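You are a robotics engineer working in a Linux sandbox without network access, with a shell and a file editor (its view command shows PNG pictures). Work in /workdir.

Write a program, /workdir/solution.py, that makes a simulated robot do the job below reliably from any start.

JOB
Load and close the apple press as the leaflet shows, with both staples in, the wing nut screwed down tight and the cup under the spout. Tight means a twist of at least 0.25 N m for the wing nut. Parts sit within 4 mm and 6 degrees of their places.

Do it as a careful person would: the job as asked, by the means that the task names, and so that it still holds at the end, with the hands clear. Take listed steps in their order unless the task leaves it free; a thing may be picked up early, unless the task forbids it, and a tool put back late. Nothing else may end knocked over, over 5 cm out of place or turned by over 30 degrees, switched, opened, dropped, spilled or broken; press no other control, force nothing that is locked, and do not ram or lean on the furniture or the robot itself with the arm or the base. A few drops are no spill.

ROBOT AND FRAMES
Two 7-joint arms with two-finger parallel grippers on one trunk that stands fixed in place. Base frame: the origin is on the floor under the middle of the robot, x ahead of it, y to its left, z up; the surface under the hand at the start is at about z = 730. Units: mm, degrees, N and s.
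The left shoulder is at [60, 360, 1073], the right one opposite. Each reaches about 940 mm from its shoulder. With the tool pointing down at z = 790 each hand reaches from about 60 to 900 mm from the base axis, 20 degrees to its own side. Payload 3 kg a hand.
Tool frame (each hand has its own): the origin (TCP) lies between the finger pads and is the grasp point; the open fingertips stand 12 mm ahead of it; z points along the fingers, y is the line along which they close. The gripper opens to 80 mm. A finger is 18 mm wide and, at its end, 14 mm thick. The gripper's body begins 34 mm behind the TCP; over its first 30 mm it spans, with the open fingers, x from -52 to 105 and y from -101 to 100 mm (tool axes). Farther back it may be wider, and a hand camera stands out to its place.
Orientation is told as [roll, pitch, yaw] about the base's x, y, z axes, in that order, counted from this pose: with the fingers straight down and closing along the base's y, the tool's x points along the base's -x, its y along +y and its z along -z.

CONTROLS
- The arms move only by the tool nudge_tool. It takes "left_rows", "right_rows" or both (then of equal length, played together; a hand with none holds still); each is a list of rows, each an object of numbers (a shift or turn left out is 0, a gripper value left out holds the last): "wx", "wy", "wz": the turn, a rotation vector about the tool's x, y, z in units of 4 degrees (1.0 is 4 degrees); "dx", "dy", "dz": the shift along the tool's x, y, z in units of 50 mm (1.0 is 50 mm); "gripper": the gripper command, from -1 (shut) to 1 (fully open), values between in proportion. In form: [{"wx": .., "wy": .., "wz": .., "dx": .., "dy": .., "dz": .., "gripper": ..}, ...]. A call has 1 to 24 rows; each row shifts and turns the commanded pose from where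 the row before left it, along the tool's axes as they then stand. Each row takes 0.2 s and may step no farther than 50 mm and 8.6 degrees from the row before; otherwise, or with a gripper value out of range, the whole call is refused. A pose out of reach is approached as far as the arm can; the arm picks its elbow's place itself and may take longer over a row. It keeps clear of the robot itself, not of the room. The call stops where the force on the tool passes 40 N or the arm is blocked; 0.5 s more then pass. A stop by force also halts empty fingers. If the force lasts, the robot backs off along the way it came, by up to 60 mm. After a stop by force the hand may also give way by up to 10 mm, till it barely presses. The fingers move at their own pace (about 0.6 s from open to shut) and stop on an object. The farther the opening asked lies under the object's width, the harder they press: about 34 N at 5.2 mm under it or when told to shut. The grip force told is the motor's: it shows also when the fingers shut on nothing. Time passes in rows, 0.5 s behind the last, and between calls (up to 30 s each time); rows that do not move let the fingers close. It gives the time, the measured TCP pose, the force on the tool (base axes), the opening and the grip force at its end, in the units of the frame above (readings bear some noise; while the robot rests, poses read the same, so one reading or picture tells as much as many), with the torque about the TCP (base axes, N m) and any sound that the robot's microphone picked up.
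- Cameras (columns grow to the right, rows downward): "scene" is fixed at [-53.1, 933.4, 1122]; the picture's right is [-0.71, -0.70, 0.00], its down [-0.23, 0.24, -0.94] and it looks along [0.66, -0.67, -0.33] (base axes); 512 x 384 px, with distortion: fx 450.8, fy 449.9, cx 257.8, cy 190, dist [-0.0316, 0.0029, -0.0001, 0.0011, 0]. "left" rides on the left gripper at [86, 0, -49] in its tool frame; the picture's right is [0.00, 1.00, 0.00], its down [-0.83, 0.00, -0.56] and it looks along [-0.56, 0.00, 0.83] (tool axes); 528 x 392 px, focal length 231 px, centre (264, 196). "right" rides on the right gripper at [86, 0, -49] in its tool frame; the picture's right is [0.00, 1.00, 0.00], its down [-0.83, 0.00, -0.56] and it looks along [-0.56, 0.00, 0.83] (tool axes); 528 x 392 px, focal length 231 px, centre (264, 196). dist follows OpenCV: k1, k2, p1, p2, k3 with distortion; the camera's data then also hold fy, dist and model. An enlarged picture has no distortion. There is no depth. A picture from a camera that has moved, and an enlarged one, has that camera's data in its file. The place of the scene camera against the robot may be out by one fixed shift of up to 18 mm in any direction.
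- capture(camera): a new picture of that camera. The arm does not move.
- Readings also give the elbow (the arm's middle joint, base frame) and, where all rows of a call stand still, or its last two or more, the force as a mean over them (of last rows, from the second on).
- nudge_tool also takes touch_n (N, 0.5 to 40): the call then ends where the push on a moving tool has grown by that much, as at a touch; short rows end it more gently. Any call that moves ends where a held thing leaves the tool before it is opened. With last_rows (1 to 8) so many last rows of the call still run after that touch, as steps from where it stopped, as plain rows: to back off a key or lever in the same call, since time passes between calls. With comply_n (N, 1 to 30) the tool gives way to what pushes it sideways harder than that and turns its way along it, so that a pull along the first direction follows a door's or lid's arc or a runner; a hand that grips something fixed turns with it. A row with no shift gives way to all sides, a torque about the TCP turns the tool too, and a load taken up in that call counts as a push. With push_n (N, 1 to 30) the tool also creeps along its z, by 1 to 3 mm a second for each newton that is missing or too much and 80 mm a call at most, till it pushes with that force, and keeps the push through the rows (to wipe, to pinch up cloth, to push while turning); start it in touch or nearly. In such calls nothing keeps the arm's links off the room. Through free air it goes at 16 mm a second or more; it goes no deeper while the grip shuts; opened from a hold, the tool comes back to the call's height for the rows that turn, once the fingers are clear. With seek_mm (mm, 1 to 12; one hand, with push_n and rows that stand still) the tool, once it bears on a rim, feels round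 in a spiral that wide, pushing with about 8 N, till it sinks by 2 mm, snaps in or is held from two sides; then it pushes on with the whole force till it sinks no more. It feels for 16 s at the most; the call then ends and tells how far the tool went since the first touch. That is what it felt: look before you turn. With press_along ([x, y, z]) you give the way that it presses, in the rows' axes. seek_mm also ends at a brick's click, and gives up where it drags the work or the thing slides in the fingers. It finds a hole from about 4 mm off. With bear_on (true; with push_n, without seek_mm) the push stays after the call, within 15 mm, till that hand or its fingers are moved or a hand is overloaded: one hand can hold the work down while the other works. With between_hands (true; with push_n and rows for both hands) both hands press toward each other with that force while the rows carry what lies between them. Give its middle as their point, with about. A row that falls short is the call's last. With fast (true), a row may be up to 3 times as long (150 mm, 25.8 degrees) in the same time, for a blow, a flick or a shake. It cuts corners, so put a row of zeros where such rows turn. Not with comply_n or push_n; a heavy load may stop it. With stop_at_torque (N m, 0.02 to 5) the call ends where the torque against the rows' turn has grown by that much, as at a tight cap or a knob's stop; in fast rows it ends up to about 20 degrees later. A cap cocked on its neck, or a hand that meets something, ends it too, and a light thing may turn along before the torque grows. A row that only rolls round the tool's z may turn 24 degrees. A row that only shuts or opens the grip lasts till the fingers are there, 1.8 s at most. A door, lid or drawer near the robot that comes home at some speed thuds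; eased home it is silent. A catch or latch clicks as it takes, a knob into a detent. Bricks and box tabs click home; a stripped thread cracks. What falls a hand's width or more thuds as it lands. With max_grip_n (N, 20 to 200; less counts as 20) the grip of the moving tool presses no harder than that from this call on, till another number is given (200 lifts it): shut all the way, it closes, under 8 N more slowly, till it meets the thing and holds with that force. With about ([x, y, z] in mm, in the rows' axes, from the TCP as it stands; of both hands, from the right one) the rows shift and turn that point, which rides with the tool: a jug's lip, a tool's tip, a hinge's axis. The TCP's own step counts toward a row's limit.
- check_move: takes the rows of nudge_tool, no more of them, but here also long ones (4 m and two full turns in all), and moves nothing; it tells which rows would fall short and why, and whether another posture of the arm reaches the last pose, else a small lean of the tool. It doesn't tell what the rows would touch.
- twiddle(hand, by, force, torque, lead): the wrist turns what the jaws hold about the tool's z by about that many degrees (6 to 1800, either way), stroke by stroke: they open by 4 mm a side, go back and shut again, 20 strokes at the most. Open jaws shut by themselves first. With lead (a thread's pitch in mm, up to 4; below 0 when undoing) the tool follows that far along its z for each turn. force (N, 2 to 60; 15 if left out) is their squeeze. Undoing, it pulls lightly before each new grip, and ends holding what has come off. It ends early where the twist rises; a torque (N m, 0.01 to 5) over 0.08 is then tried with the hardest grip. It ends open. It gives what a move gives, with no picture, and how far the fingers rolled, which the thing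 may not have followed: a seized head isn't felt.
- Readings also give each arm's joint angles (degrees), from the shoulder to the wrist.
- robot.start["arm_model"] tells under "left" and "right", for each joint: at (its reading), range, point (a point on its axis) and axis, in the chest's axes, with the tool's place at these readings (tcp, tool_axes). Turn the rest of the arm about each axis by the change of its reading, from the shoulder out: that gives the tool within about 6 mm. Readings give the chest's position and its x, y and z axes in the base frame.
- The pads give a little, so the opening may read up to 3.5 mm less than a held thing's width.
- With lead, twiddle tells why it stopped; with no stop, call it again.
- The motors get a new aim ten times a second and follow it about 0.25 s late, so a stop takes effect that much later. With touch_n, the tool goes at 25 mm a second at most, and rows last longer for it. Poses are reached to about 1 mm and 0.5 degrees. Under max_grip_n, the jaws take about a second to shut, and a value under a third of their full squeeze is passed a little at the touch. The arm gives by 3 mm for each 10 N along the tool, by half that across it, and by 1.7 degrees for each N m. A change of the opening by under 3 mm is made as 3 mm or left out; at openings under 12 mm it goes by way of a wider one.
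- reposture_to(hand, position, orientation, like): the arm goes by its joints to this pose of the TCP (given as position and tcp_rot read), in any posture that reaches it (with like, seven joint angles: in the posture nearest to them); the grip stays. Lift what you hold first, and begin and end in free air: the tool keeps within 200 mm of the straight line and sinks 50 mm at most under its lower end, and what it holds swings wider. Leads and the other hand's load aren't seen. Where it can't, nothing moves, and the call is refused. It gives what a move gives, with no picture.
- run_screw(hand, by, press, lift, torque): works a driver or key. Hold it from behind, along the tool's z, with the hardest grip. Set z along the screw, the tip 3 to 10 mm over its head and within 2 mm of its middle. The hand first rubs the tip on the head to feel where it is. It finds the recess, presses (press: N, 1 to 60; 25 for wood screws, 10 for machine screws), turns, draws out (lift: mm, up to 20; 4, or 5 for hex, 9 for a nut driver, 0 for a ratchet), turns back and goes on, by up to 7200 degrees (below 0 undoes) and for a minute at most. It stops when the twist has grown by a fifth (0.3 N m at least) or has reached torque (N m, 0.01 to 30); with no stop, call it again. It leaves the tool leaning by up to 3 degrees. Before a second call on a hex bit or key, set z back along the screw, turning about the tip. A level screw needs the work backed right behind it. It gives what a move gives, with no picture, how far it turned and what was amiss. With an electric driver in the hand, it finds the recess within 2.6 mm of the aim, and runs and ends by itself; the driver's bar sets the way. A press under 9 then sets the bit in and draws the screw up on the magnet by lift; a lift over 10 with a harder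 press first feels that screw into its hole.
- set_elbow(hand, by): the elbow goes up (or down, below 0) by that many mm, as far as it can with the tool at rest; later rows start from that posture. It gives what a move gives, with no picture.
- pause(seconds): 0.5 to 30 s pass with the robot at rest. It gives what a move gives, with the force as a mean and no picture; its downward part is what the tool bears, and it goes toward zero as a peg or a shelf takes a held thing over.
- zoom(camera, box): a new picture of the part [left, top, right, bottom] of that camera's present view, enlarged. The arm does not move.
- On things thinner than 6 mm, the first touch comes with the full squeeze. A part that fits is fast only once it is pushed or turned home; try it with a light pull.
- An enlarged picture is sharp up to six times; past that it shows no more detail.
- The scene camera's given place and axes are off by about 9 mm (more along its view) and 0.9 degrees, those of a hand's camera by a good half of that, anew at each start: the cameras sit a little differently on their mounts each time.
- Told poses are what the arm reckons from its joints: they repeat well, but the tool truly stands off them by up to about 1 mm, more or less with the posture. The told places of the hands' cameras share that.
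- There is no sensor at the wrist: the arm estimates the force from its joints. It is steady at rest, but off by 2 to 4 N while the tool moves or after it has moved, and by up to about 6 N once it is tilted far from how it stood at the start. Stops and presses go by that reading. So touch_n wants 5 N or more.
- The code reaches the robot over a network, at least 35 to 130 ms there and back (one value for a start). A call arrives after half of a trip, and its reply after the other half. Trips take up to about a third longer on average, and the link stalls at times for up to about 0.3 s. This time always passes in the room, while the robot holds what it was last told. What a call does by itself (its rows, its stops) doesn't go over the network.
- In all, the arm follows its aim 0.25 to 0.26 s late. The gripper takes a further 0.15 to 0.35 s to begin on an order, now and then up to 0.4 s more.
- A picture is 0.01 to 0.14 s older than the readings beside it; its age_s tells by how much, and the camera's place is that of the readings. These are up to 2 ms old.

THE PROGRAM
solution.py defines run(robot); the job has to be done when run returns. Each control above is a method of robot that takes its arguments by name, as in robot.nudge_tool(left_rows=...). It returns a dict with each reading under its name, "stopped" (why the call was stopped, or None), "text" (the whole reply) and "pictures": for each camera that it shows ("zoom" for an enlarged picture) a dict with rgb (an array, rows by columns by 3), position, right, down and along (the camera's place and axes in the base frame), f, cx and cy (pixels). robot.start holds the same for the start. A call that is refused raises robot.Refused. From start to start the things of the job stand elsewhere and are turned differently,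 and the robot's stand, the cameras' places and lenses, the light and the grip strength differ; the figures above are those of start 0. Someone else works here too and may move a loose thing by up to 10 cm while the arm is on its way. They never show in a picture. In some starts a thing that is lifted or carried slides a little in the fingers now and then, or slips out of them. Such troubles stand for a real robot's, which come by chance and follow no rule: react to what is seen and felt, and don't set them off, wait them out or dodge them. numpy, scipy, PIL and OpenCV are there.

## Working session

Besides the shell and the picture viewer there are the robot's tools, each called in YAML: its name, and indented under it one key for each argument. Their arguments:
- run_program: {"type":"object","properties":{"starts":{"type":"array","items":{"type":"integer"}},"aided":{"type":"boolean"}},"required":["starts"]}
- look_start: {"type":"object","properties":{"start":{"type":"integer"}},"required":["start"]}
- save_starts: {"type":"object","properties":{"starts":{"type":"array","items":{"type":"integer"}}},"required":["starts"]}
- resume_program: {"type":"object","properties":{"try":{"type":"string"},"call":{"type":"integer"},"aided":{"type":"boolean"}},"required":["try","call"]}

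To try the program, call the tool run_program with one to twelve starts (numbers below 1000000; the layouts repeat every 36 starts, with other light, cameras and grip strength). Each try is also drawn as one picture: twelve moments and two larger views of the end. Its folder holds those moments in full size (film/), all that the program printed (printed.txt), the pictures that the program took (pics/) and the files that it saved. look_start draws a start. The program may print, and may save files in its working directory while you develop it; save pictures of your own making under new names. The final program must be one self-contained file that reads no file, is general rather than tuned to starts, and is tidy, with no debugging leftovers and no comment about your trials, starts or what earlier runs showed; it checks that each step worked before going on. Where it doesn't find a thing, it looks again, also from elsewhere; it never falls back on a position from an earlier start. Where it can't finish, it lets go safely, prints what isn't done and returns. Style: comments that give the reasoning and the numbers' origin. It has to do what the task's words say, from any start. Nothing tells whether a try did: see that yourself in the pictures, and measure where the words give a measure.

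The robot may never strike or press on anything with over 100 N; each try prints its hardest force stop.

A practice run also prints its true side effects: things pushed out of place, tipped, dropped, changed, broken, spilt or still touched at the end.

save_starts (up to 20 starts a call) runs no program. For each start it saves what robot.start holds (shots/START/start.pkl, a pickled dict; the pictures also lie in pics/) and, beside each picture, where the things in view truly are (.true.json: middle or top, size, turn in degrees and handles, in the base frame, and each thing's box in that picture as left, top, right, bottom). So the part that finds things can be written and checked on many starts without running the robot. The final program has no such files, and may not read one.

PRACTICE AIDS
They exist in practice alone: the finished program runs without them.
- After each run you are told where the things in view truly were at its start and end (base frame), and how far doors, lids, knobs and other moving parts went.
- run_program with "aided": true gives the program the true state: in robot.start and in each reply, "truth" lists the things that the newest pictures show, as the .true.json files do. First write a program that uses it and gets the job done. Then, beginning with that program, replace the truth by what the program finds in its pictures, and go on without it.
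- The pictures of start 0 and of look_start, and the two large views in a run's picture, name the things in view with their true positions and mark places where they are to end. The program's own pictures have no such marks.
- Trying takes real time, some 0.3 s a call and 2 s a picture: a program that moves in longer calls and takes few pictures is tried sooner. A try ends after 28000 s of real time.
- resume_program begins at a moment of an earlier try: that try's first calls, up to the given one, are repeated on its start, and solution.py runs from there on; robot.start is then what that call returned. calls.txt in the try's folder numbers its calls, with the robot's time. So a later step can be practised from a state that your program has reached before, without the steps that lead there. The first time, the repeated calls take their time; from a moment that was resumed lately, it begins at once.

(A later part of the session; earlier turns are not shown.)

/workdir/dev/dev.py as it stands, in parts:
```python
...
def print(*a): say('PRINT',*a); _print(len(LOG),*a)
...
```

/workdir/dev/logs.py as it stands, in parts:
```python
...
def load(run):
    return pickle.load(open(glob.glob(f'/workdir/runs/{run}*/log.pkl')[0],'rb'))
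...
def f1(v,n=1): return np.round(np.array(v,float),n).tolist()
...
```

```bash
cd /workdir && cut -c1-150 runs/019_start41/dev.txt | grep -v "stopped: stopped in row .*force on the tool changed" | awk '$1<760' | head -250
```

```text
43 survey 10 missing [] 59
43 == bag left lean 15 roll 0.0 skew 0 cost 1.9 place [838.0, 521.0, 767.0] grip [-26.0, 42.0, 60.0] t 73.9
48      loc bag 0.91 178 by [-1.1, -1.7, 0.0] 0.5 err [-1.3, -0.2, 0.0] -0.2 tilt 0.0/0
48      loc bag 0.74 56 by [-0.8, -0.3, 0.0] 0.3 err [-0.2, 0.6, 0.0] 0.4 tilt 0.0/0
51      loc bag 0.82 238 by [-0.9, -0.9, 0.0] 0.1 err [-2.2, -1.1, 0.0] -0.2 tilt 0.0/0
54      held bag 0.79 201 by [-0.3, -0.3, -0.6] 0.7 err [-2.2, -0.2, 0.3] -0.3 tilt 0.9/0
58      held bag 0.84 202 by [-0.5, -0.2, -0.6] 0.5 err [-0.4, -1.0, -0.6] 0.1 tilt 0.5/0
58      press [0.94, 102.0] by [0.5, -0.4] 0.1 err [-0.7, -0.5, -0.3] 0.4 tilt 0.0/0
60      held bag 0.86 202 by [0.1, 0.2, 0.2] 0.5 err [-0.7, -0.8, 0.2] -0.2 tilt 0.6/0
60      press [0.96, 197.0] by [0.0, 0.3] 0.0 err [-0.7, -0.2, -0.3] 0.4 tilt 0.0/0
65      lower True [0.3, -0.3, -0.1] w 55.4 F [-1.1, 1.8, -3.6]
70      press [0.89, 622.0] by [-0.6, -0.0] 0.0 err [-1.3, -0.3, -0.3] 0.4 tilt 0.0/0
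70      loc bag 0.85 391 by [0.0, 0.5, -0.0] 0.2 err [-1.4, -0.4, -0.0] 0.2 tilt 0.0/0
70      misfit 0.29
70 == bag left lean 35 roll 0.0 skew 0 cost 2.6 place [825.0, 706.0, 767.0] grip [26.0, 42.0, 62.0] t 135.4
76      loc bag 0.77 168 by [-0.3, -2.1, 0.0] 0.2 err [-0.5, -1.5, 0.0] 0.7 tilt 0.0/0
79      loc bag 0.89 223 by [0.4, 0.6, 0.0] 0.1 err [-0.1, -0.9, 0.0] 0.6 tilt 0.0/0
85      held bag 0.92 193 by [0.6, 1.6, -1.1] 1.1 err [-0.5, -1.5, -0.0] -0.1 tilt 1.0/0
89      held bag 0.93 190 by [0.6, 0.2, 0.9] 0.5 err [0.7, -0.7, -0.1] 0.3 tilt 0.5/1
89      press [0.86, 106.0] by [0.5, -0.5] 0.0 err [-0.9, -0.7, -0.3] 0.4 tilt 0.0/0
91      held bag 0.92 190 by [-0.1, -0.2, 0.0] 1.0 err [0.4, -0.4, 0.5] -0.0 tilt 1.0/2
91      press [0.92, 116.0] by [-0.1, -0.0] 0.1 err [-0.8, -0.7, -0.3] 0.5 tilt 0.0/0
96      lower True [0.5, -0.0, 0.6] w 55.1 F [-0.8, 0.5, -4.6]
101      press [0.81, 595.0] by [-0.2, 0.3] 0.1 err [-1.1, -0.5, -0.3] 0.4 tilt 0.0/0
101      loc bag 0.87 366 by [-0.6, 0.3, 0.0] 0.4 err [-0.4, -0.9, -0.0] -0.1 tilt 0.0/0
101      misfit 0.13
101 == basket half left lean 45 roll 0.0 skew 0 cost 3.5 place [638.0, 587.0, 774.0] grip [42.0, 67.0, 86.0] t 173.8
107      loc basket half 0.83 305 by [0.9, 1.7, 0.0] 0.0 err [-1.0, 0.4, -0.1] -0.0 tilt 0.0/0
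110      loc basket half 0.85 227 by [-0.4, -0.1, -0.0] 0.4 err [-1.4, 0.3, -0.1] 0.3 tilt 0.0/0
115      held basket half 0.86 191 by [-1.7, -0.8, -0.2] 1.5 err [-0.3, -0.0, 0.5] 0.3 tilt 0.9/1
118      held basket half 0.83 190 by [-0.0, -0.2, -0.1] 0.3 err [-0.1, -0.2, -0.0] -0.6 tilt 0.3/0
118      press [0.79, 217.0] by [0.3, 0.4] 0.1 err [-0.9, -0.0, -0.3] 0.3 tilt 0.0/0
120      held basket half 0.81 173 by [0.0, 0.2, 0.1] 0.1 err [-0.2, 0.3, 0.1] -0.5 tilt 0.0/0
120      press [0.87, 248.0] by [-0.3, 0.5] 0.0 err [-1.2, 0.5, -0.3] 0.3 tilt 0.0/0
124      lower True [0.1, -0.6, 7.4] w 9.4 F [-0.2, 2.2, 0.8]
129      press [0.87, 577.0] by [-0.5, -0.3] 0.0 err [-1.7, 0.2, -0.3] 0.3 tilt 0.0/0
129      loc basket half 0.82 458 by [-0.8, -0.9, -0.0] 0.6 err [-0.3, 0.1, -0.1] -0.2 tilt 0.0/0
129      misfit 0.22
129 == basket half left lean 45 roll 0.0 skew 0 cost 4.2 place [338.0, 666.0, 774.0] grip [22.0, 76.0, 86.0] t 206.8
135      loc basket half 0.81 421 by [0.9, 0.3, -0.0] 0.1 err [-1.1, -0.3, -0.1] 0.7 tilt 0.0/0
138      loc basket half 0.81 344 by [-0.3, 0.2, -0.0] 0.0 err [-1.4, -0.1, -0.1] 0.7 tilt 0.0/0
141      held basket half 0.84 287 by [-0.5, -0.8, -0.2] 1.4 err [-0.6, -0.6, 0.0] 0.3 tilt 0.1/0
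145      held basket half 0.83 304 by [0.9, 1.3, -2.9] 4.0 err [-1.6, -0.2, 0.3] -0.2 tilt 4.1/4
145      press [0.7, 153.0] by [0.6, -0.7] 0.0 err [-1.1, -0.5, -0.3] 0.2 tilt 0.0/0
147      held basket half 0.77 267 by [-0.2, 0.3, 0.0] 0.2 err [-1.6, -0.0, -0.6] 0.3 tilt 0.1/0
147      press [0.82, 131.0] by [-0.6, 0.7] 0.0 err [-1.6, 0.2, -0.3] 0.3 tilt 0.0/0
152      lower True [-0.2, 0.7, 4.5] w 9.0 F [-0.5, 3.0, -0.3]
157      press [0.82, 432.0] by [-0.6, -0.2] 0.1 err [-2.3, -0.0, -0.3] 0.2 tilt 0.0/0
157      loc basket half 0.77 599 by [-1.5, 0.8, -0.0] 0.1 err [-2.3, -0.5, -0.1] 0.2 tilt 0.0/0
157      misfit 0.44
157 == staple left lean 0 roll 0.0 skew 0 cost 0.1 place [576.0, 764.0, 764.0] grip [2.0, 0.0, 53.0] t 242.1
163      loc staple 0.74 96 by [0.9, -0.6, 0.0] 0.1 err [-0.6, -1.2, 0.0] -0.3 tilt 0.0/0
163      loc staple 0.7 99 by [0.8, -1.0, 0.0] 0.1 err [-0.9, -1.3, 0.0] -0.3 tilt 0.0/0
166      loc staple 0.74 140 by [0.2, 0.2, 0.0] 0.5 err [-0.4, -0.9, 0.0] 0.1 tilt 0.0/0
172      held staple 0.85 130 by [0.3, -0.5, -0.5] 0.7 err [-0.7, -1.1, -0.3] -0.4 tilt 0.4/0
175      held staple 0.8 130 by [-0.1, -0.2, -0.0] 0.4 err [-0.4, -1.1, -0.1] -0.2 tilt 0.5/0
175      press [0.77, 319.0] by [1.4, -0.9] 0.3 err [-0.7, -0.9, -0.3] 0.5 tilt 0.0/0
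177      held staple 0.79 128 by [-0.0, -0.1, -0.4] 0.3 err [-0.6, -0.8, -0.4] -0.2 tilt 0.3/1
177      press [0.7, 307.0] by [-0.3, -0.0] 0.1 err [-1.0, -0.9, -0.3] 0.5 tilt 0.0/0
186      lower True [-0.1, 0.3, -0.4] w 22.0 F [-0.4, 2.3, 0.3]
186      pin True ['err [-1.3, -1.0, -0.1] 0.1 tilt 0.0/0', 'err [0.1, -0.6, -0.1] 0.1 tilt 0.0/0']
191      press [0.73, 684.0] by [-0.3, 0.2] 0.3 err [-1.1, -0.7, -0.3] 0.8 tilt 0.0/0
191      loc staple 0.75 209 by [-1.7, 0.9, -0.0] 3.1 err [-0.9, -0.3, -0.0] 2.4 tilt 0.0/0
191      misfit 0.75
191 == staple left lean 20 roll 0.0 skew 0 cost 0.7 place [516.0, 773.0, 764.0] grip [2.0, 0.0, 55.0] t 285.3
197      loc staple 0.7 82 by [-0.4, 0.4, 0.0] 0.0 err [-1.3, -0.8, 0.0] -0.3 tilt 0.0/0
200      loc staple 0.89 130 by [0.3, 0.1, 0.0] 0.3 err [-1.0, -0.7, 0.0] -0.6 tilt 0.0/0
206      held staple 0.77 111 by [-0.2, -0.5, -0.1] 0.5 err [-0.5, -0.2, -0.5] -0.6 tilt 0.3/0
210      held staple 0.89 104 by [-0.1, 0.2, 0.1] 0.5 err [-1.3, 0.7, -0.5] -0.4 tilt 0.6/0
210      press [0.82, 379.0] by [0.0, 0.9] 0.5 err [-1.4, 0.1, -0.3] 0.3 tilt 0.0/0
212      held staple 0.86 104 by [-0.2, 0.6, 0.1] 0.2 err [-0.8, 0.2, -0.9] -0.4 tilt 0.5/1
212      press [0.8, 366.0] by [-0.5, 0.0] 0.0 err [-1.9, 0.2, -0.3] 0.2 tilt 0.0/0
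220      lower True [0.9, 0.1, -0.3] w 21.2 F [0.9, 0.8, -0.6]
220      pin True ['err [-0.9, -0.1, -0.1] -0.7 tilt 0.0/0', 'err [-0.8, 0.0, -0.1] -0.5 tilt 0.0/0']
225      press [0.8, 748.0] by [-0.3, -0.1] 0.1 err [-2.2, 0.0, -0.3] 0.4 tilt 0.0/0
225      loc staple 0.7 188 by [0.3, 0.2, -0.0] 1.9 err [-1.5, 0.5, -0.0] 2.4 tilt 0.0/0
225      misfit 0.44
225 == board left lean 0 roll 0.0 skew 0 cost 0.5 place [643.0, 12.0, 744.0] grip [0.0, 41.0, 26.0] t 330.9
231      loc board 0.79 348 by [0.1, 0.5, 0.0] 0.1 err [0.3, 0.5, -0.4] 0.1 tilt 0.0/0
231      loc board 0.8 186 by [0.8, 0.7, 0.0] 0.5 err [0.3, 0.9, -0.4] 0.1 tilt 0.0/0
234      loc board 0.72 456 by [-0.4, -0.4, 0.0] 0.1 err [-0.0, 0.1, -0.4] -0.0 tilt 0.0/0
240      held board 0.73 420 by [0.8, -0.1, -0.2] 0.7 err [0.3, 0.2, -0.9] 0.1 tilt 0.7/0
243      held board 0.75 417 by [-0.2, 0.0, 0.0] 0.1 err [-0.2, 0.0, -1.0] 0.3 tilt 0.6/1
243      press [0.5, 92.0] by [0.6, -0.2] 0.2 err [-1.5, -0.1, -0.3] 0.5 tilt 0.0/0
245      held board 0.8 330 by [0.3, -0.1, 0.1] 0.4 err [0.0, 0.1, -1.3] 0.2 tilt 0.5/1
245      press [0.62, 71.0] by [-0.1, 0.3] 0.1 err [-1.5, 0.2, -0.3] 0.6 tilt 0.0/0
250      lower True [-0.3, -0.5, -0.4] w 39.6 F [0.0, 0.7, 1.0]
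255      press [0.64, 156.0] by [0.0, -0.2] 0.0 err [-1.5, -0.0, -0.3] 0.7 tilt 0.0/0
255      loc board 0.75 565 by [-0.8, -1.2, -0.0] 0.2 err [-0.2, -0.7, -0.4] -0.2 tilt 0.0/0
255      misfit 0.43
255 == board left lean 0 roll 0.0 skew 0 cost 1.1 place [756.0, 23.0, 744.0] grip [0.0, 41.0, 26.0] t 367.6
260      loc board 0.76 349 by [-0.6, -0.4, 0.0] 0.4 err [-0.4, 0.5, -0.4] 0.5 tilt 0.0/0
260      loc wing nut 0.31 35 by [11.9, 1.1, 0.0] 6.9 err [13.0, 1.3, 0.0] -7.2 tilt 0.0/0
263      loc board 0.67 463 by [0.0, -0.1, 0.0] 0.2 err [-0.4, 0.4, -0.4] 0.3 tilt 0.0/0
269      held board 0.71 425 by [-0.2, -0.2, 0.3] 0.3 err [0.3, 0.4, -0.2] -0.5 tilt 0.3/0
273      held board 0.71 425 by [0.0, -0.2, -0.9] 0.8 err [-1.3, -0.5, -0.8] 0.2 tilt 0.6/1
278      lower True [0.6, 0.0, -0.9] w 39.6 F [0.3, 0.2, 0.0]
283 PRINT Looking again: the stand is no longer where it was.
329 survey 10 missing [] 3
329 == board left lean 0 roll 0.0 skew 0 cost 1.1 place [756.0, 22.0, 744.0] grip [0.0, 41.0, 26.0] t 498.5
335      loc board 0.77 345 by [-0.3, 0.2, 0.0] 0.1 err [-0.8, 0.4, -0.4] 0.0 tilt 0.0/0
338      loc board 0.7 456 by [0.3, 0.1, 0.0] 0.0 err [-0.5, 0.5, -0.4] -0.0 tilt 0.0/0
341      held board 0.74 421 by [0.5, -0.2, 1.5] 0.1 err [-0.3, -0.0, 0.1] -0.1 tilt 0.1/0
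345      held board 0.67 423 by [-0.5, -0.3, -0.1] 0.7 err [-1.9, 0.3, -0.2] 0.3 tilt 0.2/0
350      lower True [-0.2, -0.6, 0.1] w 39.6 F [-0.4, 0.6, 0.2]
355 PRINT Looking again: the stand is no longer where it was.
399       reposture
401 survey 10 missing [] 3
401 == board left lean 0 roll 0.0 skew 0 cost 1.1 place [754.0, 21.0, 744.0] grip [0.0, 41.0, 26.0] t 636.8
407      loc board 0.74 349 by [-0.0, 0.1, 0.0] 0.2 err [-0.4, 0.2, -0.4] 0.4 tilt 0.0/0
410      loc board 0.73 458 by [0.4, -0.1, 0.0] 0.1 err [-0.0, 0.0, -0.4] 0.2 tilt 0.0/0
416      held board 0.73 421 by [0.8, -0.1, -0.1] 0.6 err [-0.1, 0.4, -0.6] 0.3 tilt 0.9/0
420      held board 0.71 421 by [0.2, -0.3, -0.5] 1.0 err [-2.2, 0.3, -0.8] 0.2 tilt 0.6/1
420      press [0.79, 83.0] by [0.3, -0.2] 0.0 err [-0.8, -0.5, -0.3] 0.5 tilt 0.0/0
422      held board 0.84 327 by [0.1, -0.1, -0.3] 0.2 err [-1.6, 0.3, -0.8] 0.3 tilt 0.2/1
422      press [0.51, 50.0] by [-0.0, -0.6] 0.1 err [-0.8, -1.0, -0.3] 0.7 tilt 0.0/0
426      lower False [0.7, -0.3, 9.2] w 39.6 F [-0.3, 0.9, -0.7]
426 PRINT high board
429      held board 0.84 329 by [-0.5, 0.0, 0.5] 0.2 err [-2.2, 0.2, -0.9] 0.7 tilt 0.2/0
429      press [0.73, 50.0] by [-0.7, 0.7] 0.0 err [-1.5, -0.4, -0.3] 0.6 tilt 0.0/0
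434      lower True [-0.2, -0.2, -0.4] w 39.6 F [-1.8, 1.4, -0.2]
439      press [0.59, 116.0] by [0.1, -0.2] 0.1 err [-1.5, -0.6, -0.3] 0.5 tilt 0.0/0
439      loc board 0.73 412 by [0.5, -0.4, -0.0] 0.3 err [-1.1, -0.3, -0.4] 0.3 tilt 0.0/0
439      misfit 0.18
439 == block left lean 20 roll 0.0 skew 0 cost 2.4 place [396.0, -180.0, 741.0] grip [0.0, 26.0, 17.0] t 687.3
445      loc block 0.85 128 by [-0.6, 0.9, 0.0] 0.2 err [-0.5, 0.1, -0.2] 0.2 tilt 0.0/0
445      loc block None 0 by [0.0, 0.0, 0.0] 0.0 err [0.1, -1.0, -0.2] 0.2 tilt 0.0/0
445      loc block None 0 by [0.0, 0.0, 0.0] 0.0 err [0.1, -0.3, -0.2] -0.1 tilt 0.0/0
445      loc block None 0 by [0.0, 0.0, 0.0] 0.0 err [0.2, -0.7, -0.2] 0.2 tilt 0.0/0
448      loc block 0.84 205 by [0.4, 0.5, 0.0] 0.2 err [-0.1, 0.6, -0.2] 0.3 tilt 0.0/0
454      held block 0.98 150 by [0.6, 0.3, -1.4] 0.7 err [-0.8, 0.3, -0.7] 0.5 tilt 0.5/0
458      held block 0.89 151 by [0.3, -0.5, 0.2] 0.1 err [-0.8, 0.2, -1.5] -0.2 tilt 0.1/1
458      press [0.71, 175.0] by [-0.2, 0.0] 0.2 err [-1.7, -0.6, -0.3] 0.4 tilt 0.0/0
460      held block 0.9 151 by [-0.0, 0.1, -0.0] 0.2 err [-1.1, -0.1, -1.2] 0.3 tilt 0.2/1
460      press [0.73, 140.0] by [-0.2, 0.4] 0.1 err [-1.8, -0.1, -0.3] 0.5 tilt 0.0/0
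465      lower True [0.2, -0.8, -0.5] w 24.1 F [-0.6, 1.6, 0.8]
470      press [0.72, 334.0] by [-0.2, -0.1] 0.1 err [-2.1, -0.3, -0.3] 0.4 tilt 0.0/0
470      loc block 0.76 286 by [-0.3, 0.2, 0.0] 0.0 err [-1.2, 0.0, -0.2] 0.5 tilt 0.0/0
470      misfit 0.12
470 == block left lean 45 roll 0.0 skew 0 cost 1.5 place [542.0, 26.0, 741.0] grip [0.0, -14.0, 18.0] t 727.2
476      loc block 0.9 120 by [-0.2, 0.2, 0.0] 0.7 err [-0.2, -0.7, -0.2] 0.9 tilt 0.0/0
476      loc block 0.73 118 by [-1.5, -0.3, 0.0] 0.2 err [-1.4, -0.6, -0.2] 0.1 tilt 0.0/0
476      loc block None 14 by [0.0, 0.0, 0.0] 0.0 err [0.2, -0.7, -0.2] 0.2 tilt 0.0/0
479      loc block 0.86 160 by [0.6, 0.1, 0.0] 0.1 err [0.4, -0.6, -0.2] 1.0 tilt 0.0/0
483       stopped: stopped in row 4 (left hand): the held thing left the tool; the commanded pose is now the measured o
483 PRINT Looking again: the block slipped out of the fingers.
529 survey 10 missing [] 3
529 == block left lean 35 roll 0.0 skew 0 cost 1.7 place [541.0, 29.0, 741.0] grip [0.0, -14.0, 18.0] t 831.9
535      loc block 0.88 122 by [-0.0, 0.4, 0.0] 0.7 err [0.1, -0.4, -0.2] 0.8 tilt 0.0/0
535      loc block 0.67 104 by [-0.8, -0.1, 0.0] 0.0 err [-1.2, -0.6, -0.2] -0.1 tilt 0.0/0
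535      loc block 0.94 26 by [0.1, -0.1, 0.0] 0.0 err [0.3, -0.8, -0.2] 0.1 tilt 0.0/0
538      loc block 0.81 168 by [0.4, 0.0, 0.0] 0.2 err [0.5, -0.4, -0.2] 1.0 tilt 0.0/0
544      held block 0.98 125 by [-0.3, -0.0, 0.3] 1.3 err [-0.2, -0.3, 0.3] 0.6 tilt 0.8/0
548      held block 0.87 127 by [-0.9, -0.3, 0.2] 0.4 err [-0.6, 0.3, 0.3] -0.1 tilt 0.3/1
548      press [0.59, 79.0] by [1.5, -0.2] 0.0 err [0.2, -0.3, -0.3] 0.5 tilt 0.0/0
550      held block 0.9 125 by [0.6, 0.1, -0.2] 0.3 err [-0.3, 0.1, 0.2] -0.0 tilt 0.4/1
550      press [0.62, 68.0] by [0.3, 0.0] 0.1 err [0.6, -0.3, -0.3] 0.6 tilt 0.0/0
553      lower True [-0.0, -0.2, -0.1] w 24.1 F [-1.0, 1.7, -0.7]
558      press [0.68, 169.0] by [-0.5, 0.1] 0.1 err [0.1, -0.2, -0.3] 0.5 tilt 0.0/0
558      loc block 0.75 270 by [-0.9, -0.5, -0.0] 0.8 err [-0.3, 0.1, -0.2] -0.2 tilt 0.0/0
558      misfit 0.24
558 == block left lean 20 roll 0.0 skew 0 cost 1.5 place [547.0, -113.0, 741.0] grip [0.0, -26.0, 17.0] t 873.1
564      loc block 0.74 130 by [-0.7, 0.7, 0.0] 0.2 err [-0.4, -0.1, -0.2] 0.3 tilt 0.0/0
564      loc block None 0 by [0.0, 0.0, 0.0] 0.0 err [-1.2, -0.6, -0.2] -0.1 tilt 0.0/0
567      loc block 0.77 200 by [0.4, 0.0, 0.0] 0.0 err [-0.0, -0.1, -0.2] 0.3 tilt 0.0/0
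573      held block 0.97 151 by [0.3, -0.5, -0.4] 0.6 err [0.0, 0.1, -1.1] 0.1 tilt 1.1/0
577      held block 0.92 149 by [-0.1, -0.5, 1.2] 1.8 err [-0.2, -0.4, 0.4] -0.4 tilt 2.4/2
577      press [0.68, 89.0] by [-0.1, -0.3] 0.0 err [-0.0, -0.5, -0.3] 0.6 tilt 0.0/0
579      held block 0.84 149 by [0.1, -0.0, 0.6] 0.3 err [-0.4, -0.0, 0.5] -0.3 tilt 0.1/1
579      press [0.46, 60.0] by [0.2, 0.1] 0.1 err [0.2, -0.4, -0.3] 0.7 tilt 0.0/0
584      lower True [0.2, 0.1, 0.2] w 24.1 F [-2.0, 1.8, -1.6]
589      press [0.75, 160.0] by [-0.9, 0.3] 0.1 err [-0.7, -0.1, -0.3] 0.6 tilt 0.0/0
589      loc block 0.75 288 by [-0.2, 0.8, 0.0] 0.0 err [-0.5, 0.4, -0.2] -0.3 tilt 0.0/0
589      misfit 0.27
589 == block left lean 20 roll 0.0 skew 0 cost 1.3 place [361.0, 53.0, 741.0] grip [0.0, -26.0, 17.0] t 910.8
594      loc block 0.91 128 by [0.3, 1.1, 0.0] 0.3 err [-0.9, 0.5, -0.2] 0.2 tilt 0.0/0
597      loc block 0.81 203 by [0.3, 0.4, 0.0] 0.2 err [-0.6, 0.9, -0.2] 0.0 tilt 0.0/0
603      held block 0.98 151 by [-0.7, -0.3, 0.1] 0.7 err [-0.4, 0.3, 0.4] -0.2 tilt 0.5/0
606      held block 0.87 151 by [0.5, -0.2, -0.3] 0.4 err [-1.0, 0.2, -0.9] 0.5 tilt 0.6/1
606      press [0.8, 124.0] by [0.1, -0.4] 0.1 err [-0.6, -0.5, -0.3] 0.5 tilt 0.0/0
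608      held block 0.89 150 by [-0.2, 0.1, 0.0] 0.3 err [-1.5, -0.5, -0.5] 0.6 tilt 0.5/0
608      press [0.71, 71.0] by [0.2, 0.2] 0.0 err [-0.4, -0.3, -0.3] 0.5 tilt 0.0/0
613      lower True [-0.1, -0.5, -0.2] w 24.1 F [1.6, -0.5, -0.4]
618      press [0.68, 216.0] by [0.1, -0.1] 0.1 err [-0.2, -0.4, -0.3] 0.7 tilt 0.0/0
618      loc block 0.75 288 by [-0.3, 0.0, -0.0] 0.3 err [-1.2, 0.5, -0.2] 0.2 tilt 0.0/0
618      misfit 0.13
618 == thrust plate left lean -20 roll 0.0 skew 0 cost 0.5 place [657.0, -150.0, 740.0] grip [0.0, 0.0, 22.0] t 943.6
623      loc thrust plate 0.89 308 by [-0.6, 0.1, 0.0] 0.0 err [-1.1, 0.7, 0.0] -0.0 tilt 0.0/0
626      loc thrust plate 0.87 308 by [0.6, 0.0, 0.0] 0.0 err [-0.5, 0.8, 0.0] -0.0 tilt 0.0/0
629       stopped: stopped in row 4 (left hand): the held thing left the tool; the commanded pose is now the measured o
629 PRINT Looking again: the thrust plate slipped out of the fingers.
675 survey 10 missing [] 3
675 == thrust plate left lean -20 roll 0.0 skew 0 cost 0.5 place [656.0, -150.0, 740.0] grip [0.0, 0.0, 22.0] t 1046.7
681      loc thrust plate 0.85 305 by [-1.0, 1.3, 0.0] 0.0 err [-0.8, 0.9, 0.0] -0.0 tilt 0.0/0
684      loc thrust plate 0.79 308 by [-0.5, -0.3, 0.0] 0.0 err [-1.3, 0.6, 0.0] -0.0 tilt 0.0/0
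688      held thrust plate 0.8 267 by [0.4, -0.3, 0.2] 0.5 err [-0.6, 0.5, -0.5] -0.0 tilt 0.6/0
692      held thrust plate 0.73 271 by [-0.4, 0.3, -0.2] 0.2 err [-1.4, -0.2, -0.7] -0.0 tilt 0.2/0
692      press [0.74, 51.0] by [-1.1, 0.2] 0.2 err [-2.5, -0.1, -0.3] 0.3 tilt 0.0/0
694      held thrust plate 0.73 271 by [0.0, -0.4, -0.1] 0.1 err [-1.2, -0.5, -0.5] 0.0 tilt 0.3/0
694      press [0.76, 54.0] by [-0.1, -0.2] 0.0 err [-2.6, -0.3, -0.3] 0.3 tilt 0.0/0
699      lower True [0.6, -0.2, -0.5] w 33.1 F [-0.3, 2.3, -2.6]
704      press [0.77, 131.0] by [-0.1, 0.2] 0.2 err [-2.5, -0.0, -0.3] 0.5 tilt 0.0/0
704      loc thrust plate 0.67 491 by [-0.1, -0.3, 0.0] 0.0 err [-2.0, -0.6, -0.0] 0.0 tilt 0.0/0
704      misfit 0.16
704 == wing nut right lean 0 roll 0 skew 0 cost 2.6 TABLE [806.0, -210.0, 745.0] grip [0.0, 0.0, 21.0] t 1088.6
706       reposture
709       reposture
713      loc wing nut 0.8 258 by [-1.6, -2.2, 0.0] 1.5 err [0.0, -1.1, 0.0] -0.5 tilt 0.0/0
716      loc wing nut 0.59 345 by [-0.1, 0.6, 0.0] 0.7 err [-0.1, -0.5, 0.0] -1.2 tilt 0.0/0
722      held wing nut 0.57 293 by [-0.6, 0.2, -0.5] 0.9 err [-0.9, -1.0, -1.0] -1.2 tilt 0.6/0
726      held wing nut 0.56 287 by [0.1, 1.6, -0.9] 0.5 err [-0.4, 1.3, -1.0] -0.7 tilt 0.6/0
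731      lower True [-0.1, -0.2, -1.0] w 36.0 F [-2.2, 0.2, -0.3]
736      loc wing nut 0.77 553 by [0.2, -2.5, 0.0] 0.7 err [-0.8, -1.5, 0.0] -0.3 tilt 0.0/0
736 == wing nut left lean 0 roll 0 skew 0 cost 0.1 place [598.0, -80.0, 745.0] grip [0.0, 0.0, 21.0] t 1144.2
745      loc wing nut 0.8 250 by [0.2, 1.9, -0.0] 0.1 err [-0.6, 0.4, -0.0] -0.2 tilt 0.0/0
748      loc wing nut 0.55 330 by [0.3, -0.7, 0.0] 0.7 err [-0.3, -0.4, -0.0] 0.6 tilt 0.0/0
754      held wing nut 0.61 278 by [-0.0, -1.6, -0.3] 0.9 err [0.1, -0.6, -0.6] -0.2 tilt 1.0/0
758      held wing nut 0.6 276 by [0.2, -0.7, -0.7] 1.4 err [-1.1, -2.3, -0.9] -0.9 tilt 1.4/1
758      press [0.78, 130.0] by [1.6, 0.1] 0.1 err [-0.9, 0.0, -0.3] 0.5 tilt 0.0/0
```

```bash
cd /workdir && cut -c1-150 runs/019_start41/dev.txt | grep -v "stopped: stopped in row .*force on the tool changed" | awk '$1>=758 && $1<1100' | head -80; echo ------; cut -c1-150 runs/019_start39/dev.txt | grep -v "stopped: stopped in row .*force on the tool changed" | grep -E "==|PRINT|stopped|held" | head -50
```

```text
758      held wing nut 0.6 276 by [0.2, -0.7, -0.7] 1.4 err [-1.1, -2.3, -0.9] -0.9 tilt 1.4/1
758      press [0.78, 130.0] by [1.6, 0.1] 0.1 err [-0.9, 0.0, -0.3] 0.5 tilt 0.0/0
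760      held wing nut 0.6 281 by [0.2, -0.3, -0.1] 0.8 err [-0.5, -2.0, -1.8] -0.8 tilt 1.1/0
760      press [0.78, 135.0] by [-0.2, -0.0] 0.0 err [-1.1, -0.0, -0.3] 0.5 tilt 0.0/0
765      lower True [0.3, -0.7, 2.4] w 36.0 F [0.4, -0.4, -1.6]
766      stroke False [-1.1, 0.2, 265.9] w 36.0 F [-2.7, -5.2, 4.8] T -0.11
770      loc wing nut 0.55 286 by [-2.3, -1.1, -0.0] 0.5 err [-2.5, 0.3, 1.6] 0.5 tilt 1.8/0
777      stroke False [-0.0, 1.3, 265.0] w 35.3 F [2.6, -4.3, 5.3] T -0.15
781      loc wing nut 0.64 278 by [-0.5, -1.8, -0.0] 0.3 err [-1.5, -0.2, 1.7] 0.5 tilt 1.6/0
788      stroke False [0.2, 0.8, 263.9] w 35.3 F [1.2, -1.9, 7.1] T -0.07
792      loc wing nut 0.57 280 by [-1.8, -1.7, -0.0] 1.7 err [-2.0, -0.1, 1.6] -0.9 tilt 1.7/0
799      stroke False [0.3, 0.7, 262.1] w 35.6 F [-1.4, -1.0, 4.3] T 0.01
803      loc wing nut 0.65 279 by [-0.0, -1.9, -0.0] 1.2 err [-1.0, -0.3, 0.8] 0.3 tilt 1.5/0
810      stroke False [-0.1, -0.6, 261.2] w 35.3 F [-5.6, -0.3, 4.5] T 0.02
814      loc wing nut 0.64 278 by [-1.5, -1.8, -0.0] 1.1 err [-1.6, -0.2, 0.9] -0.2 tilt 1.8/0
819      stroke False [0.1, -0.0, 260.4] w 35.6 F [-3.0, -2.3, 7.2] T -0.02
823      loc wing nut 0.64 284 by [-0.7, -2.0, -0.0] 0.9 err [-1.7, -0.4, 1.1] 0.8 tilt 1.6/0
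830      stroke False [-0.3, -0.3, 259.4] w 35.3 F [-4.7, -5.4, 3.9] T 0.08
834      loc wing nut 0.66 279 by [-1.5, -1.7, -0.0] 1.2 err [-1.6, -0.1, 1.1] 0.2 tilt 1.8/0
841      stroke False [-0.1, 0.3, 259.1] w 35.3 F [-0.4, 0.3, 4.2] T -0.06
845      loc wing nut 0.61 278 by [-0.6, -1.9, -0.0] 0.7 err [-1.8, -0.3, 1.8] 0.7 tilt 2.2/0
852      stroke False [0.0, 0.3, 257.8] w 35.3 F [1.2, -4.2, 4.4] T 0.02
856      loc wing nut 0.61 282 by [-2.1, -2.0, -0.0] 1.9 err [-2.1, -0.4, 1.5] -0.9 tilt 2.1/0
863      stroke False [-0.1, 0.5, 256.7] w 35.6 F [-3.0, -5.0, 3.1] T -0.01
867      loc wing nut 0.64 278 by [-0.6, -1.7, -0.0] 1.3 err [-1.6, -0.1, 1.4] 0.5 tilt 1.8/0
874      stroke False [-0.1, 0.1, 255.7] w 35.3 F [-2.0, -3.4, 2.5] T -0.01
878      loc wing nut 0.56 281 by [-1.8, -1.4, -0.0] 1.4 err [-1.9, 0.2, 1.4] -0.6 tilt 2.0/0
885      stroke False [-0.1, -0.1, 255.2] w 35.6 F [-1.0, -2.1, 5.1] T -0.01
889      loc wing nut 0.63 279 by [-0.6, -1.2, -0.0] 1.5 err [-1.9, 0.4, 1.9] 1.2 tilt 2.6/0
896      stroke False [-0.1, 0.4, 254.8] w 33.1 F [-1.1, -4.4, 3.7] T 0.02
900      loc wing nut 0.49 283 by [-1.5, -1.8, 0.0] 13.2 err [-1.4, -0.3, 2.5] -0.6 tilt 2.7/0
904       stopped: stopped in row 9 (left hand): the torque grew by the amount asked; the commanded pose is now the mea
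908      stroke True [-0.1, -0.1, 254.0] w 36.0 F [-2.5, 2.7, 0.6] T -0.39
910 == cup left lean -21 roll 0.0 skew 0 cost 2.8 place [588.0, 860.0, 752.0] grip [-1.0, 5.0, 47.0] t 1391.6
916      loc cup 0.83 204 by [1.5, -0.7, 0.0] 0.0 err [-0.0, -1.1, 0.2] -0.0 tilt 0.0/0
919      loc cup 0.74 246 by [-0.4, 0.0, 0.0] 0.0 err [-0.4, -1.0, 0.2] -0.0 tilt 0.0/0
925      held cup 0.85 210 by [-0.5, 0.4, -0.9] 0.4 err [-1.3, -0.1, -0.3] -0.0 tilt 0.5/0
927       stopped: stopped in row 14 (left hand): the held thing left the tool; the commanded pose is now the measured 
927        heard: thud
927 PRINT Looking again: the cup slipped out of the fingers.
973 survey 10 missing ['cup'] 1
1007       reposture
1009 survey 18 missing ['cup'] 3
1009 PRINT Looking again: the cup is not to be seen.
1052 survey 10 missing ['cup'] 2
1088 survey 18 missing ['cup'] 4
1088 PRINT Looking again: the cup is not to be seen.
------
44 == bag left lean 25 roll 0.0 skew 0 cost 1.6 place [792.0, 487.0, 767.0] grip [-26.0, 42.0, 61.0] t 75.8
58      held bag 0.92 176 by [-0.8, -0.6, 0.7] 0.6 err [-1.3, -0.6, 0.1] 0.4 tilt 0.3/0
60       stopped: stopped in row 6 (left hand): the held thing left the tool; the commanded pose is now the measured o
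60 PRINT Looking again: the bag slipped out of the fingers.
106 == bag left lean -25 roll 0.0 skew 0 cost 1.6 place [799.0, 472.0, 767.0] grip [26.0, 42.0, 61.0] t 205.7
120      held bag 0.7 149 by [-0.2, -0.6, 0.8] 0.5 err [-0.4, -0.5, 0.4] -0.8 tilt 0.4/0
124      held bag 0.71 151 by [-0.4, 0.6, -0.2] 0.6 err [-1.3, 1.1, 0.2] -0.6 tilt 0.7/0
126      held bag 0.66 150 by [-0.2, 0.2, -0.3] 0.3 err [-1.6, 1.6, -0.7] -0.2 tilt 0.3/1
135 == bag left lean -15 roll 0.0 skew 0 cost 3.0 place [877.0, 288.0, 767.0] grip [26.0, 42.0, 60.0] t 247.6
150      held bag 0.73 147 by [0.3, -0.1, -0.4] 0.6 err [1.0, -0.5, 0.5] -0.8 tilt 0.3/0
154      held bag 0.73 148 by [-0.2, 0.1, -0.2] 0.4 err [0.0, -0.3, 0.0] -1.0 tilt 0.5/0
156      held bag 0.72 147 by [-0.5, 0.1, 0.1] 0.2 err [-0.0, -0.2, 0.0] -0.8 tilt 0.1/0
166 == basket half left lean 45 roll 0.0 skew 0 cost 3.2 place [593.0, 469.0, 774.0] grip [22.0, 76.0, 86.0] t 291.8
180      held basket half 0.86 207 by [-1.2, -0.9, -0.3] 1.0 err [1.0, 0.0, 0.2] 0.2 tilt 0.5/1
182       stopped: stopped in row 6 (left hand): the held thing left the tool; the commanded pose is now the measured o
182 PRINT Looking again: the basket half slipped out of the fingers.
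227 == basket half left lean 45 roll 0.0 skew 0 cost 3.2 place [572.0, 468.0, 774.0] grip [0.0, 79.0, 86.0] t 391.1
241      held basket half 0.86 246 by [0.0, -0.8, -0.6] 1.0 err [1.0, 0.2, -0.6] -0.4 tilt 0.8/1
245      held basket half 0.8 250 by [-0.7, 0.1, -0.1] 0.2 err [-0.1, -0.8, -0.6] -0.4 tilt 0.1/0
247      held basket half 0.78 233 by [0.3, -0.0, -0.0] 0.2 err [0.2, -0.0, -0.0] 0.2 tilt 0.2/0
257 == basket half left lean 45 roll 0.0 skew 0 cost 4.5 place [409.0, 539.0, 774.0] grip [-22.0, 76.0, 86.0] t 440.1
271      held basket half 0.78 213 by [-1.0, 0.8, -0.7] 1.4 err [-0.1, -0.5, -0.3] -0.0 tilt 0.4/1
274      held basket half 0.79 211 by [0.0, 0.5, -0.2] 0.5 err [-0.3, -0.1, -0.2] 0.2 tilt 0.3/0
276      held basket half 0.81 202 by [0.3, -0.1, 0.1] 0.2 err [0.2, -0.0, 0.2] 0.1 tilt 0.2/0
286 == staple left lean 0 roll 0.0 skew 0 cost 0.4 place [614.0, 650.0, 764.0] grip [-2.0, 0.0, 53.0] t 470.2
301      held staple 0.84 133 by [-0.4, -0.7, 0.1] 0.2 err [-0.6, -1.1, -0.2] 0.4 tilt 0.4/0
303       stopped: stopped in row 19 (left hand): the held thing left the tool; the commanded pose is now the measured 
303 PRINT Looking again: the staple slipped out of the fingers.
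349 == staple left lean 0 roll 0.0 skew 0 cost 0.4 place [614.0, 650.0, 764.0] grip [2.0, 0.0, 53.0] t 580.3
354 PRINT Looking again: the staple is no longer where it was.
400 == staple left lean -15 roll 0.0 skew 0 cost 0.7 place [675.0, 643.0, 764.0] grip [-2.0, 0.0, 55.0] t 674.0
405 PRINT Looking again: the staple is no longer where it was.
451 == staple left lean -15 roll 0.0 skew 0 cost 0.7 place [676.0, 643.0, 764.0] grip [2.0, 0.0, 55.0] t 768.7
456 PRINT Looking again: the staple is no longer where it was.
502 == staple left lean 20 roll 0.0 skew 0 cost 1.0 place [676.0, 643.0, 764.0] grip [2.0, 0.0, 55.0] t 868.1
507 PRINT Looking again: the staple is no longer where it was.
553 == staple left lean 20 roll 0.0 skew 0 cost 1.0 place [676.0, 643.0, 764.0] grip [-2.0, 0.0, 55.0] t 962.5
567      held staple 0.91 92 by [-0.6, -2.3, 0.2] 1.6 err [-0.9, -0.1, 0.7] -0.7 tilt 1.4/0
571      held staple 0.82 85 by [-0.8, 0.1, -0.0] 0.6 err [-1.3, 0.7, 0.3] -0.0 tilt 0.5/1
573      held staple 0.81 87 by [0.1, 0.0, -0.0] 0.1 err [-1.1, 0.6, -0.1] -0.0 tilt 0.0/2
587 == staple left lean 20 roll 0.0 skew 0 cost 1.1 place [623.0, 681.0, 764.0] grip [2.0, 0.0, 55.0] t 1006.8
593 PRINT Looking again: the staple is no longer where it was.
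638 == staple left lean 20 roll 0.0 skew 0 cost 1.1 place [614.0, 650.0, 764.0] grip [-2.0, 0.0, 55.0] t 1101.0
643 PRINT Looking again: the staple is no longer where it was.
689 == staple left lean 20 roll 0.0 skew 0 cost 1.1 place [614.0, 650.0, 764.0] grip [-2.0, 0.0, 55.0] t 1194.4
695 PRINT Looking again: the staple is no longer where it was.
740 == staple left lean 20 roll 0.0 skew 0 cost 1.1 place [614.0, 650.0, 764.0] grip [2.0, 0.0, 55.0] t 1290.0
746 PRINT Looking again: the staple is no longer where it was.
791 == staple left lean 20 roll 0.0 skew 0 cost 1.1 place [614.0, 650.0, 764.0] grip [-2.0, 0.0, 55.0] t 1385.5
796 PRINT Looking again: the staple is no longer where it was.
```

```bash
cd /workdir && cat dev/logs.py | head -80; cat dev/lay.py | head -60; ls runs; ls runs/019_start41 | head; cat runs/019_start41/printed.txt | tail -30 | cut -c1-220
```

```text
import sys,pickle,glob; sys.path.insert(0,'/workdir/dev')
from lay import *
def load(run):
    return pickle.load(open(glob.glob(f'/workdir/runs/{run}*/log.pkl')[0],'rb'))
def montage(ims,cols,name='/workdir/tmp/a.png',gamma=0.75):
    ims=[(255*(np.asarray(i)[...,::-1]/255.)**gamma).astype(np.uint8) for i in ims]
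    while len(ims)%cols: ims.append(np.zeros_like(ims[0]))
    cv2.imwrite(name,np.vstack([np.hstack(ims[i:i+cols]) for i in range(0,len(ims),cols)]))
def label(im,t):
    im=np.ascontiguousarray(im).copy(); cv2.putText(im,str(t),(3,14),0,0.5,(255,255,0),1); return im
def things_in(truths):
    th=[]
    for tr in truths:
        for t in tr:
            if t['name'] in KN:
                x=thing(t)
                if not any(y.kind is x.kind and norm(y.middle()-x.middle())<15 for y in th): th.append(x)
    st=[t for t in th if t.kind is STAPLE]
    if len(st)==2:
        p=(st[0].pose[:3,3]+st[1].pose[:3,3])/2; th.append(Thing(HOLDER,upright(p[0],p[1],730,yaw_of(st[0].pose))))
    return th
def survey(LOG,notes):
    ns=[n for n in notes if n[1]=='survey']
    return [(n[2],LOG[n[0]-1][2]['pictures'][n[2]],n[6],n[7]) for n in ns],things_in([LOG[n[0]-1][2]['truth'] for n in ns])
def draw(view,things,scene=None,scale=2,gamma=0.8):
    im=cv2.resize(view.rgb,None,fx=scale,fy=scale,interpolation=cv2.INTER_CUBIC).copy()
    im=(255*(im/255.)**gamma).astype(np.uint8)
    m=cv2.resize(view.free,None,fx=scale,fy=scale)<0.5; im[m]=(im[m]*0.8+[0,0,50]).astype(np.uint8)
    for t in things:
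        P,px,n=view.trace(t,things if scene is None else scene)
        for u in px: cv2.circle(im,tuple(int(x) for x in np.round(((u+.5)*scale-.5)*4)),4,(0,255,0),-1,cv2.LINE_AA,2)
    return im
def mkview(pic,cam,tool,w):
    v=View(pic,cam,tool,w); v.rgb=pic['rgb']; return v
def f1(v,n=1): return np.round(np.array(v,float),n).tolist()
def six(T): return np.r_[T[:3,3],rotvec(T[:3,:3])]
RUNS=['018_start%d'%s for s in (40,41,42,43,44,45,47,48)]
def shots(LOG,notes,cams,tags=None,kinds=None):
    holder=[t for t in survey(LOG,notes)[1] if t.kind is HOLDER]
    for n in notes:
        if (tags is None or n[1] in tags) and (kinds is None or n[3] in kinds):
            r=LOG[n[0]-1][2]; th=[]
            for t in r['truth']:
                if t['name'] in KN:
                    x=thing(t); x.tilt=t['tilt']; x.truth=t; th.append(x)
            for h in holder: h.tilt=0
            yield n,mkview(r['pictures'][n[2]],cams[n[2]],n[6],n[7]),th+holder
def refcams(run):
    d=pickle.load(open('/workdir/tmp/refcams.pkl','rb'))[run]; cams={h:Camera() for h in HANDS}
    for h in HANDS: cams[h].pose=d[h]
    return cams
import sys,pickle; sys.path.insert(0,'/workdir/dev')
from press import *
KN={'press stand':(STAND,(40,0)),'basket half':(BASKET,(0,44)),'pomace bag':(BAG,(0,43.5)),'press board':(BOARD,(0,37.7)),'basket staple':(STAPLE,(0,0)),'press block':(BLOCK,(0,0)),'thrust plate':(PLATE,(0,0)),'juice cup':(CUP,(0,0)),'wing nut':(NUT,(0,0)),'staple holder':(HOLDER,(0,0)),'leaflet':(LEAFLET,(0,0))}
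def thing(t):
    k,c=KN[t['name']]
    return Thing(k,upright(t['centre'][0],t['centre'][1],t['foot_top_z'][0],t['yaw'])@frame((-c[0],-c[1],0)))
L=pickle.load(open('/workdir/tmp/layouts.pkl','rb'))
def layout(i):
    th=[thing(t) for t in L[i%36]]
    st=[t for t in th if t.kind is STAPLE]
    if len(st)==2:
        p=(st[0].pose[:3,3]+st[1].pose[:3,3])/2; th.append(Thing(HOLDER,upright(p[0],p[1],730,yaw_of(st[0].pose))))
    return th,pickle.load(open(f'/workdir/shots/{i}/start.pkl','rb'))
002_start1
003_start3
005_start3
006_start3
007_start3
008_start3
009_start3
010_start3
011_start3
012_start3
013_start3
014_start3
015_start3
016_start3
017_start3
018_start40
018_start41
018_start42
018_start43
018_start44
018_start45
018_start47
018_start48
019_start39
019_start41
019_start43
019_start47
calls.txt
dev.txt
film
film.png
log.pkl
pics
printed.txt
solution.py
283 Looking again: the stand is no longer where it was.
355 Looking again: the stand is no longer where it was.
426 high board
483 Looking again: the block slipped out of the fingers.
629 Looking again: the thrust plate slipped out of the fingers.
927 Looking again: the cup slipped out of the fingers.
1009 Looking again: the cup is not to be seen.
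1088 Looking again: the cup is not to be seen.
1167 Looking again: the cup is not to be seen.
1246 Looking again: the cup is not to be seen.
1325 Looking again: the cup is not to be seen.
1404 Looking again: the cup is not to be seen.
1483 Looking again: the cup is not to be seen.
1562 Looking again: the cup is not to be seen.
1641 Looking again: the cup is not to be seen.
1720 Looking again: the cup is not to be seen.
1799 Giving up: the cup did not get into its place.
1802 Not done: cup not in place.
```

```bash
cd /workdir && export OMP_NUM_THREADS=1 OPENBLAS_NUM_THREADS=1 && cat > tmp/sl.py <<'E'
import sys,pickle,glob; sys.path.insert(0,'/workdir/dev')
from logs import *
for f in sorted(glob.glob('/workdir/runs/%s*/log.pkl'%sys.argv[1])):
    LOG=pickle.load(open(f,'rb'))[0]
    print(f.split('/')[-2],len(LOG))
    for i,(tool,a,r) in enumerate(LOG):
        if 'left the tool' in (r.get('stopped') or ''):
            h='left' if 'left_rows' in a else 'right'
            prev=LOG[i-1][2]
            # last grip
            j=i
            while not (LOG[j][0]=='nudge_tool' and any('gripper' in x for x in LOG[j][1].get(h+'_rows',[]))): j-=1
            g=LOG[j][2]
            print('  ',i+1,r['stopped'][:18],'grip at',f1(g[h+'_position'],0),'w',g[h+'_grip_width'],'t',g['time_s'],'-> slip at',f1(r[h+'_position'],0),'w',r[h+'_grip_width'],'F',r[h+'_grip_force'],'t',r['time_s'],[l for l in r['text'].split('\n') if 'heard' in l])
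E
python3 tmp/sl.py 01[89]
```

```text
018_start40 51
   49 stopped in row 4 ( grip at [858.0, 518.0, 790.0] w 55.7 t 102.2 -> slip at [859.0, 518.0, 831.0] w 0.0 F 31.5 t 103.7 []
018_start41 415
018_start42 129
   127 stopped in row 3 ( grip at [452.0, 488.0, 816.0] w 9.6 t 201.2 -> slip at [452.0, 489.0, 908.0] w 0.0 F 19.6 t 203.8 []
018_start43 108
018_start44 358
   356 stopped in row 3 ( grip at [511.0, -11.0, 748.0] w 24.0 t 494.6 -> slip at [512.0, -10.0, 866.0] w 0.0 F 17.9 t 497.3 []
018_start45 245
018_start47 457
018_start48 321
019_start39 998
   60 stopped in row 6 ( grip at [795.0, 461.0, 790.0] w 56.0 t 118.1 -> slip at [772.0, 437.0, 894.0] w 0.0 F 21.3 t 121.5 []
   182 stopped in row 6 ( grip at [614.0, 434.0, 816.0] w 9.5 t 306.1 -> slip at [602.0, 415.0, 921.0] w 0.0 F 21.0 t 309.3 []
   303 stopped in row 19  grip at [614.0, 648.0, 787.0] w 22.1 t 487.9 -> slip at [576.0, 371.0, 896.0] w 0.0 F 13.1 t 493.7 []
019_start41 1802
   483 stopped in row 4 ( grip at [550.0, 15.0, 748.0] w 24.1 t 745.0 -> slip at [551.0, 15.0, 788.0] w 0.0 F 23.7 t 746.6 []
   629 stopped in row 4 ( grip at [656.0, -150.0, 752.0] w 33.8 t 959.3 -> slip at [656.0, -150.0, 792.0] w 0.0 F 23.5 t 961.0 []
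   927 stopped in row 14  grip at [589.0, 864.0, 778.0] w 52.9 t 1409.4 -> slip at [580.0, 595.0, 883.0] w 0.0 F 24.2 t 1414.5 ['heard: thud']
019_start43 764
   84 stopped in row 5 ( grip at [810.0, 608.0, 790.0] w 55.1 t 156.8 -> slip at [809.0, 606.0, 893.0] w 0.0 F 33.7 t 160.4 []
   389 stopped in row 4 ( grip at [334.0, -85.0, 748.0] w 24.1 t 616.4 -> slip at [334.0, -84.0, 787.0] w 0.0 F 34.0 t 617.9 []
019_start47 945
```

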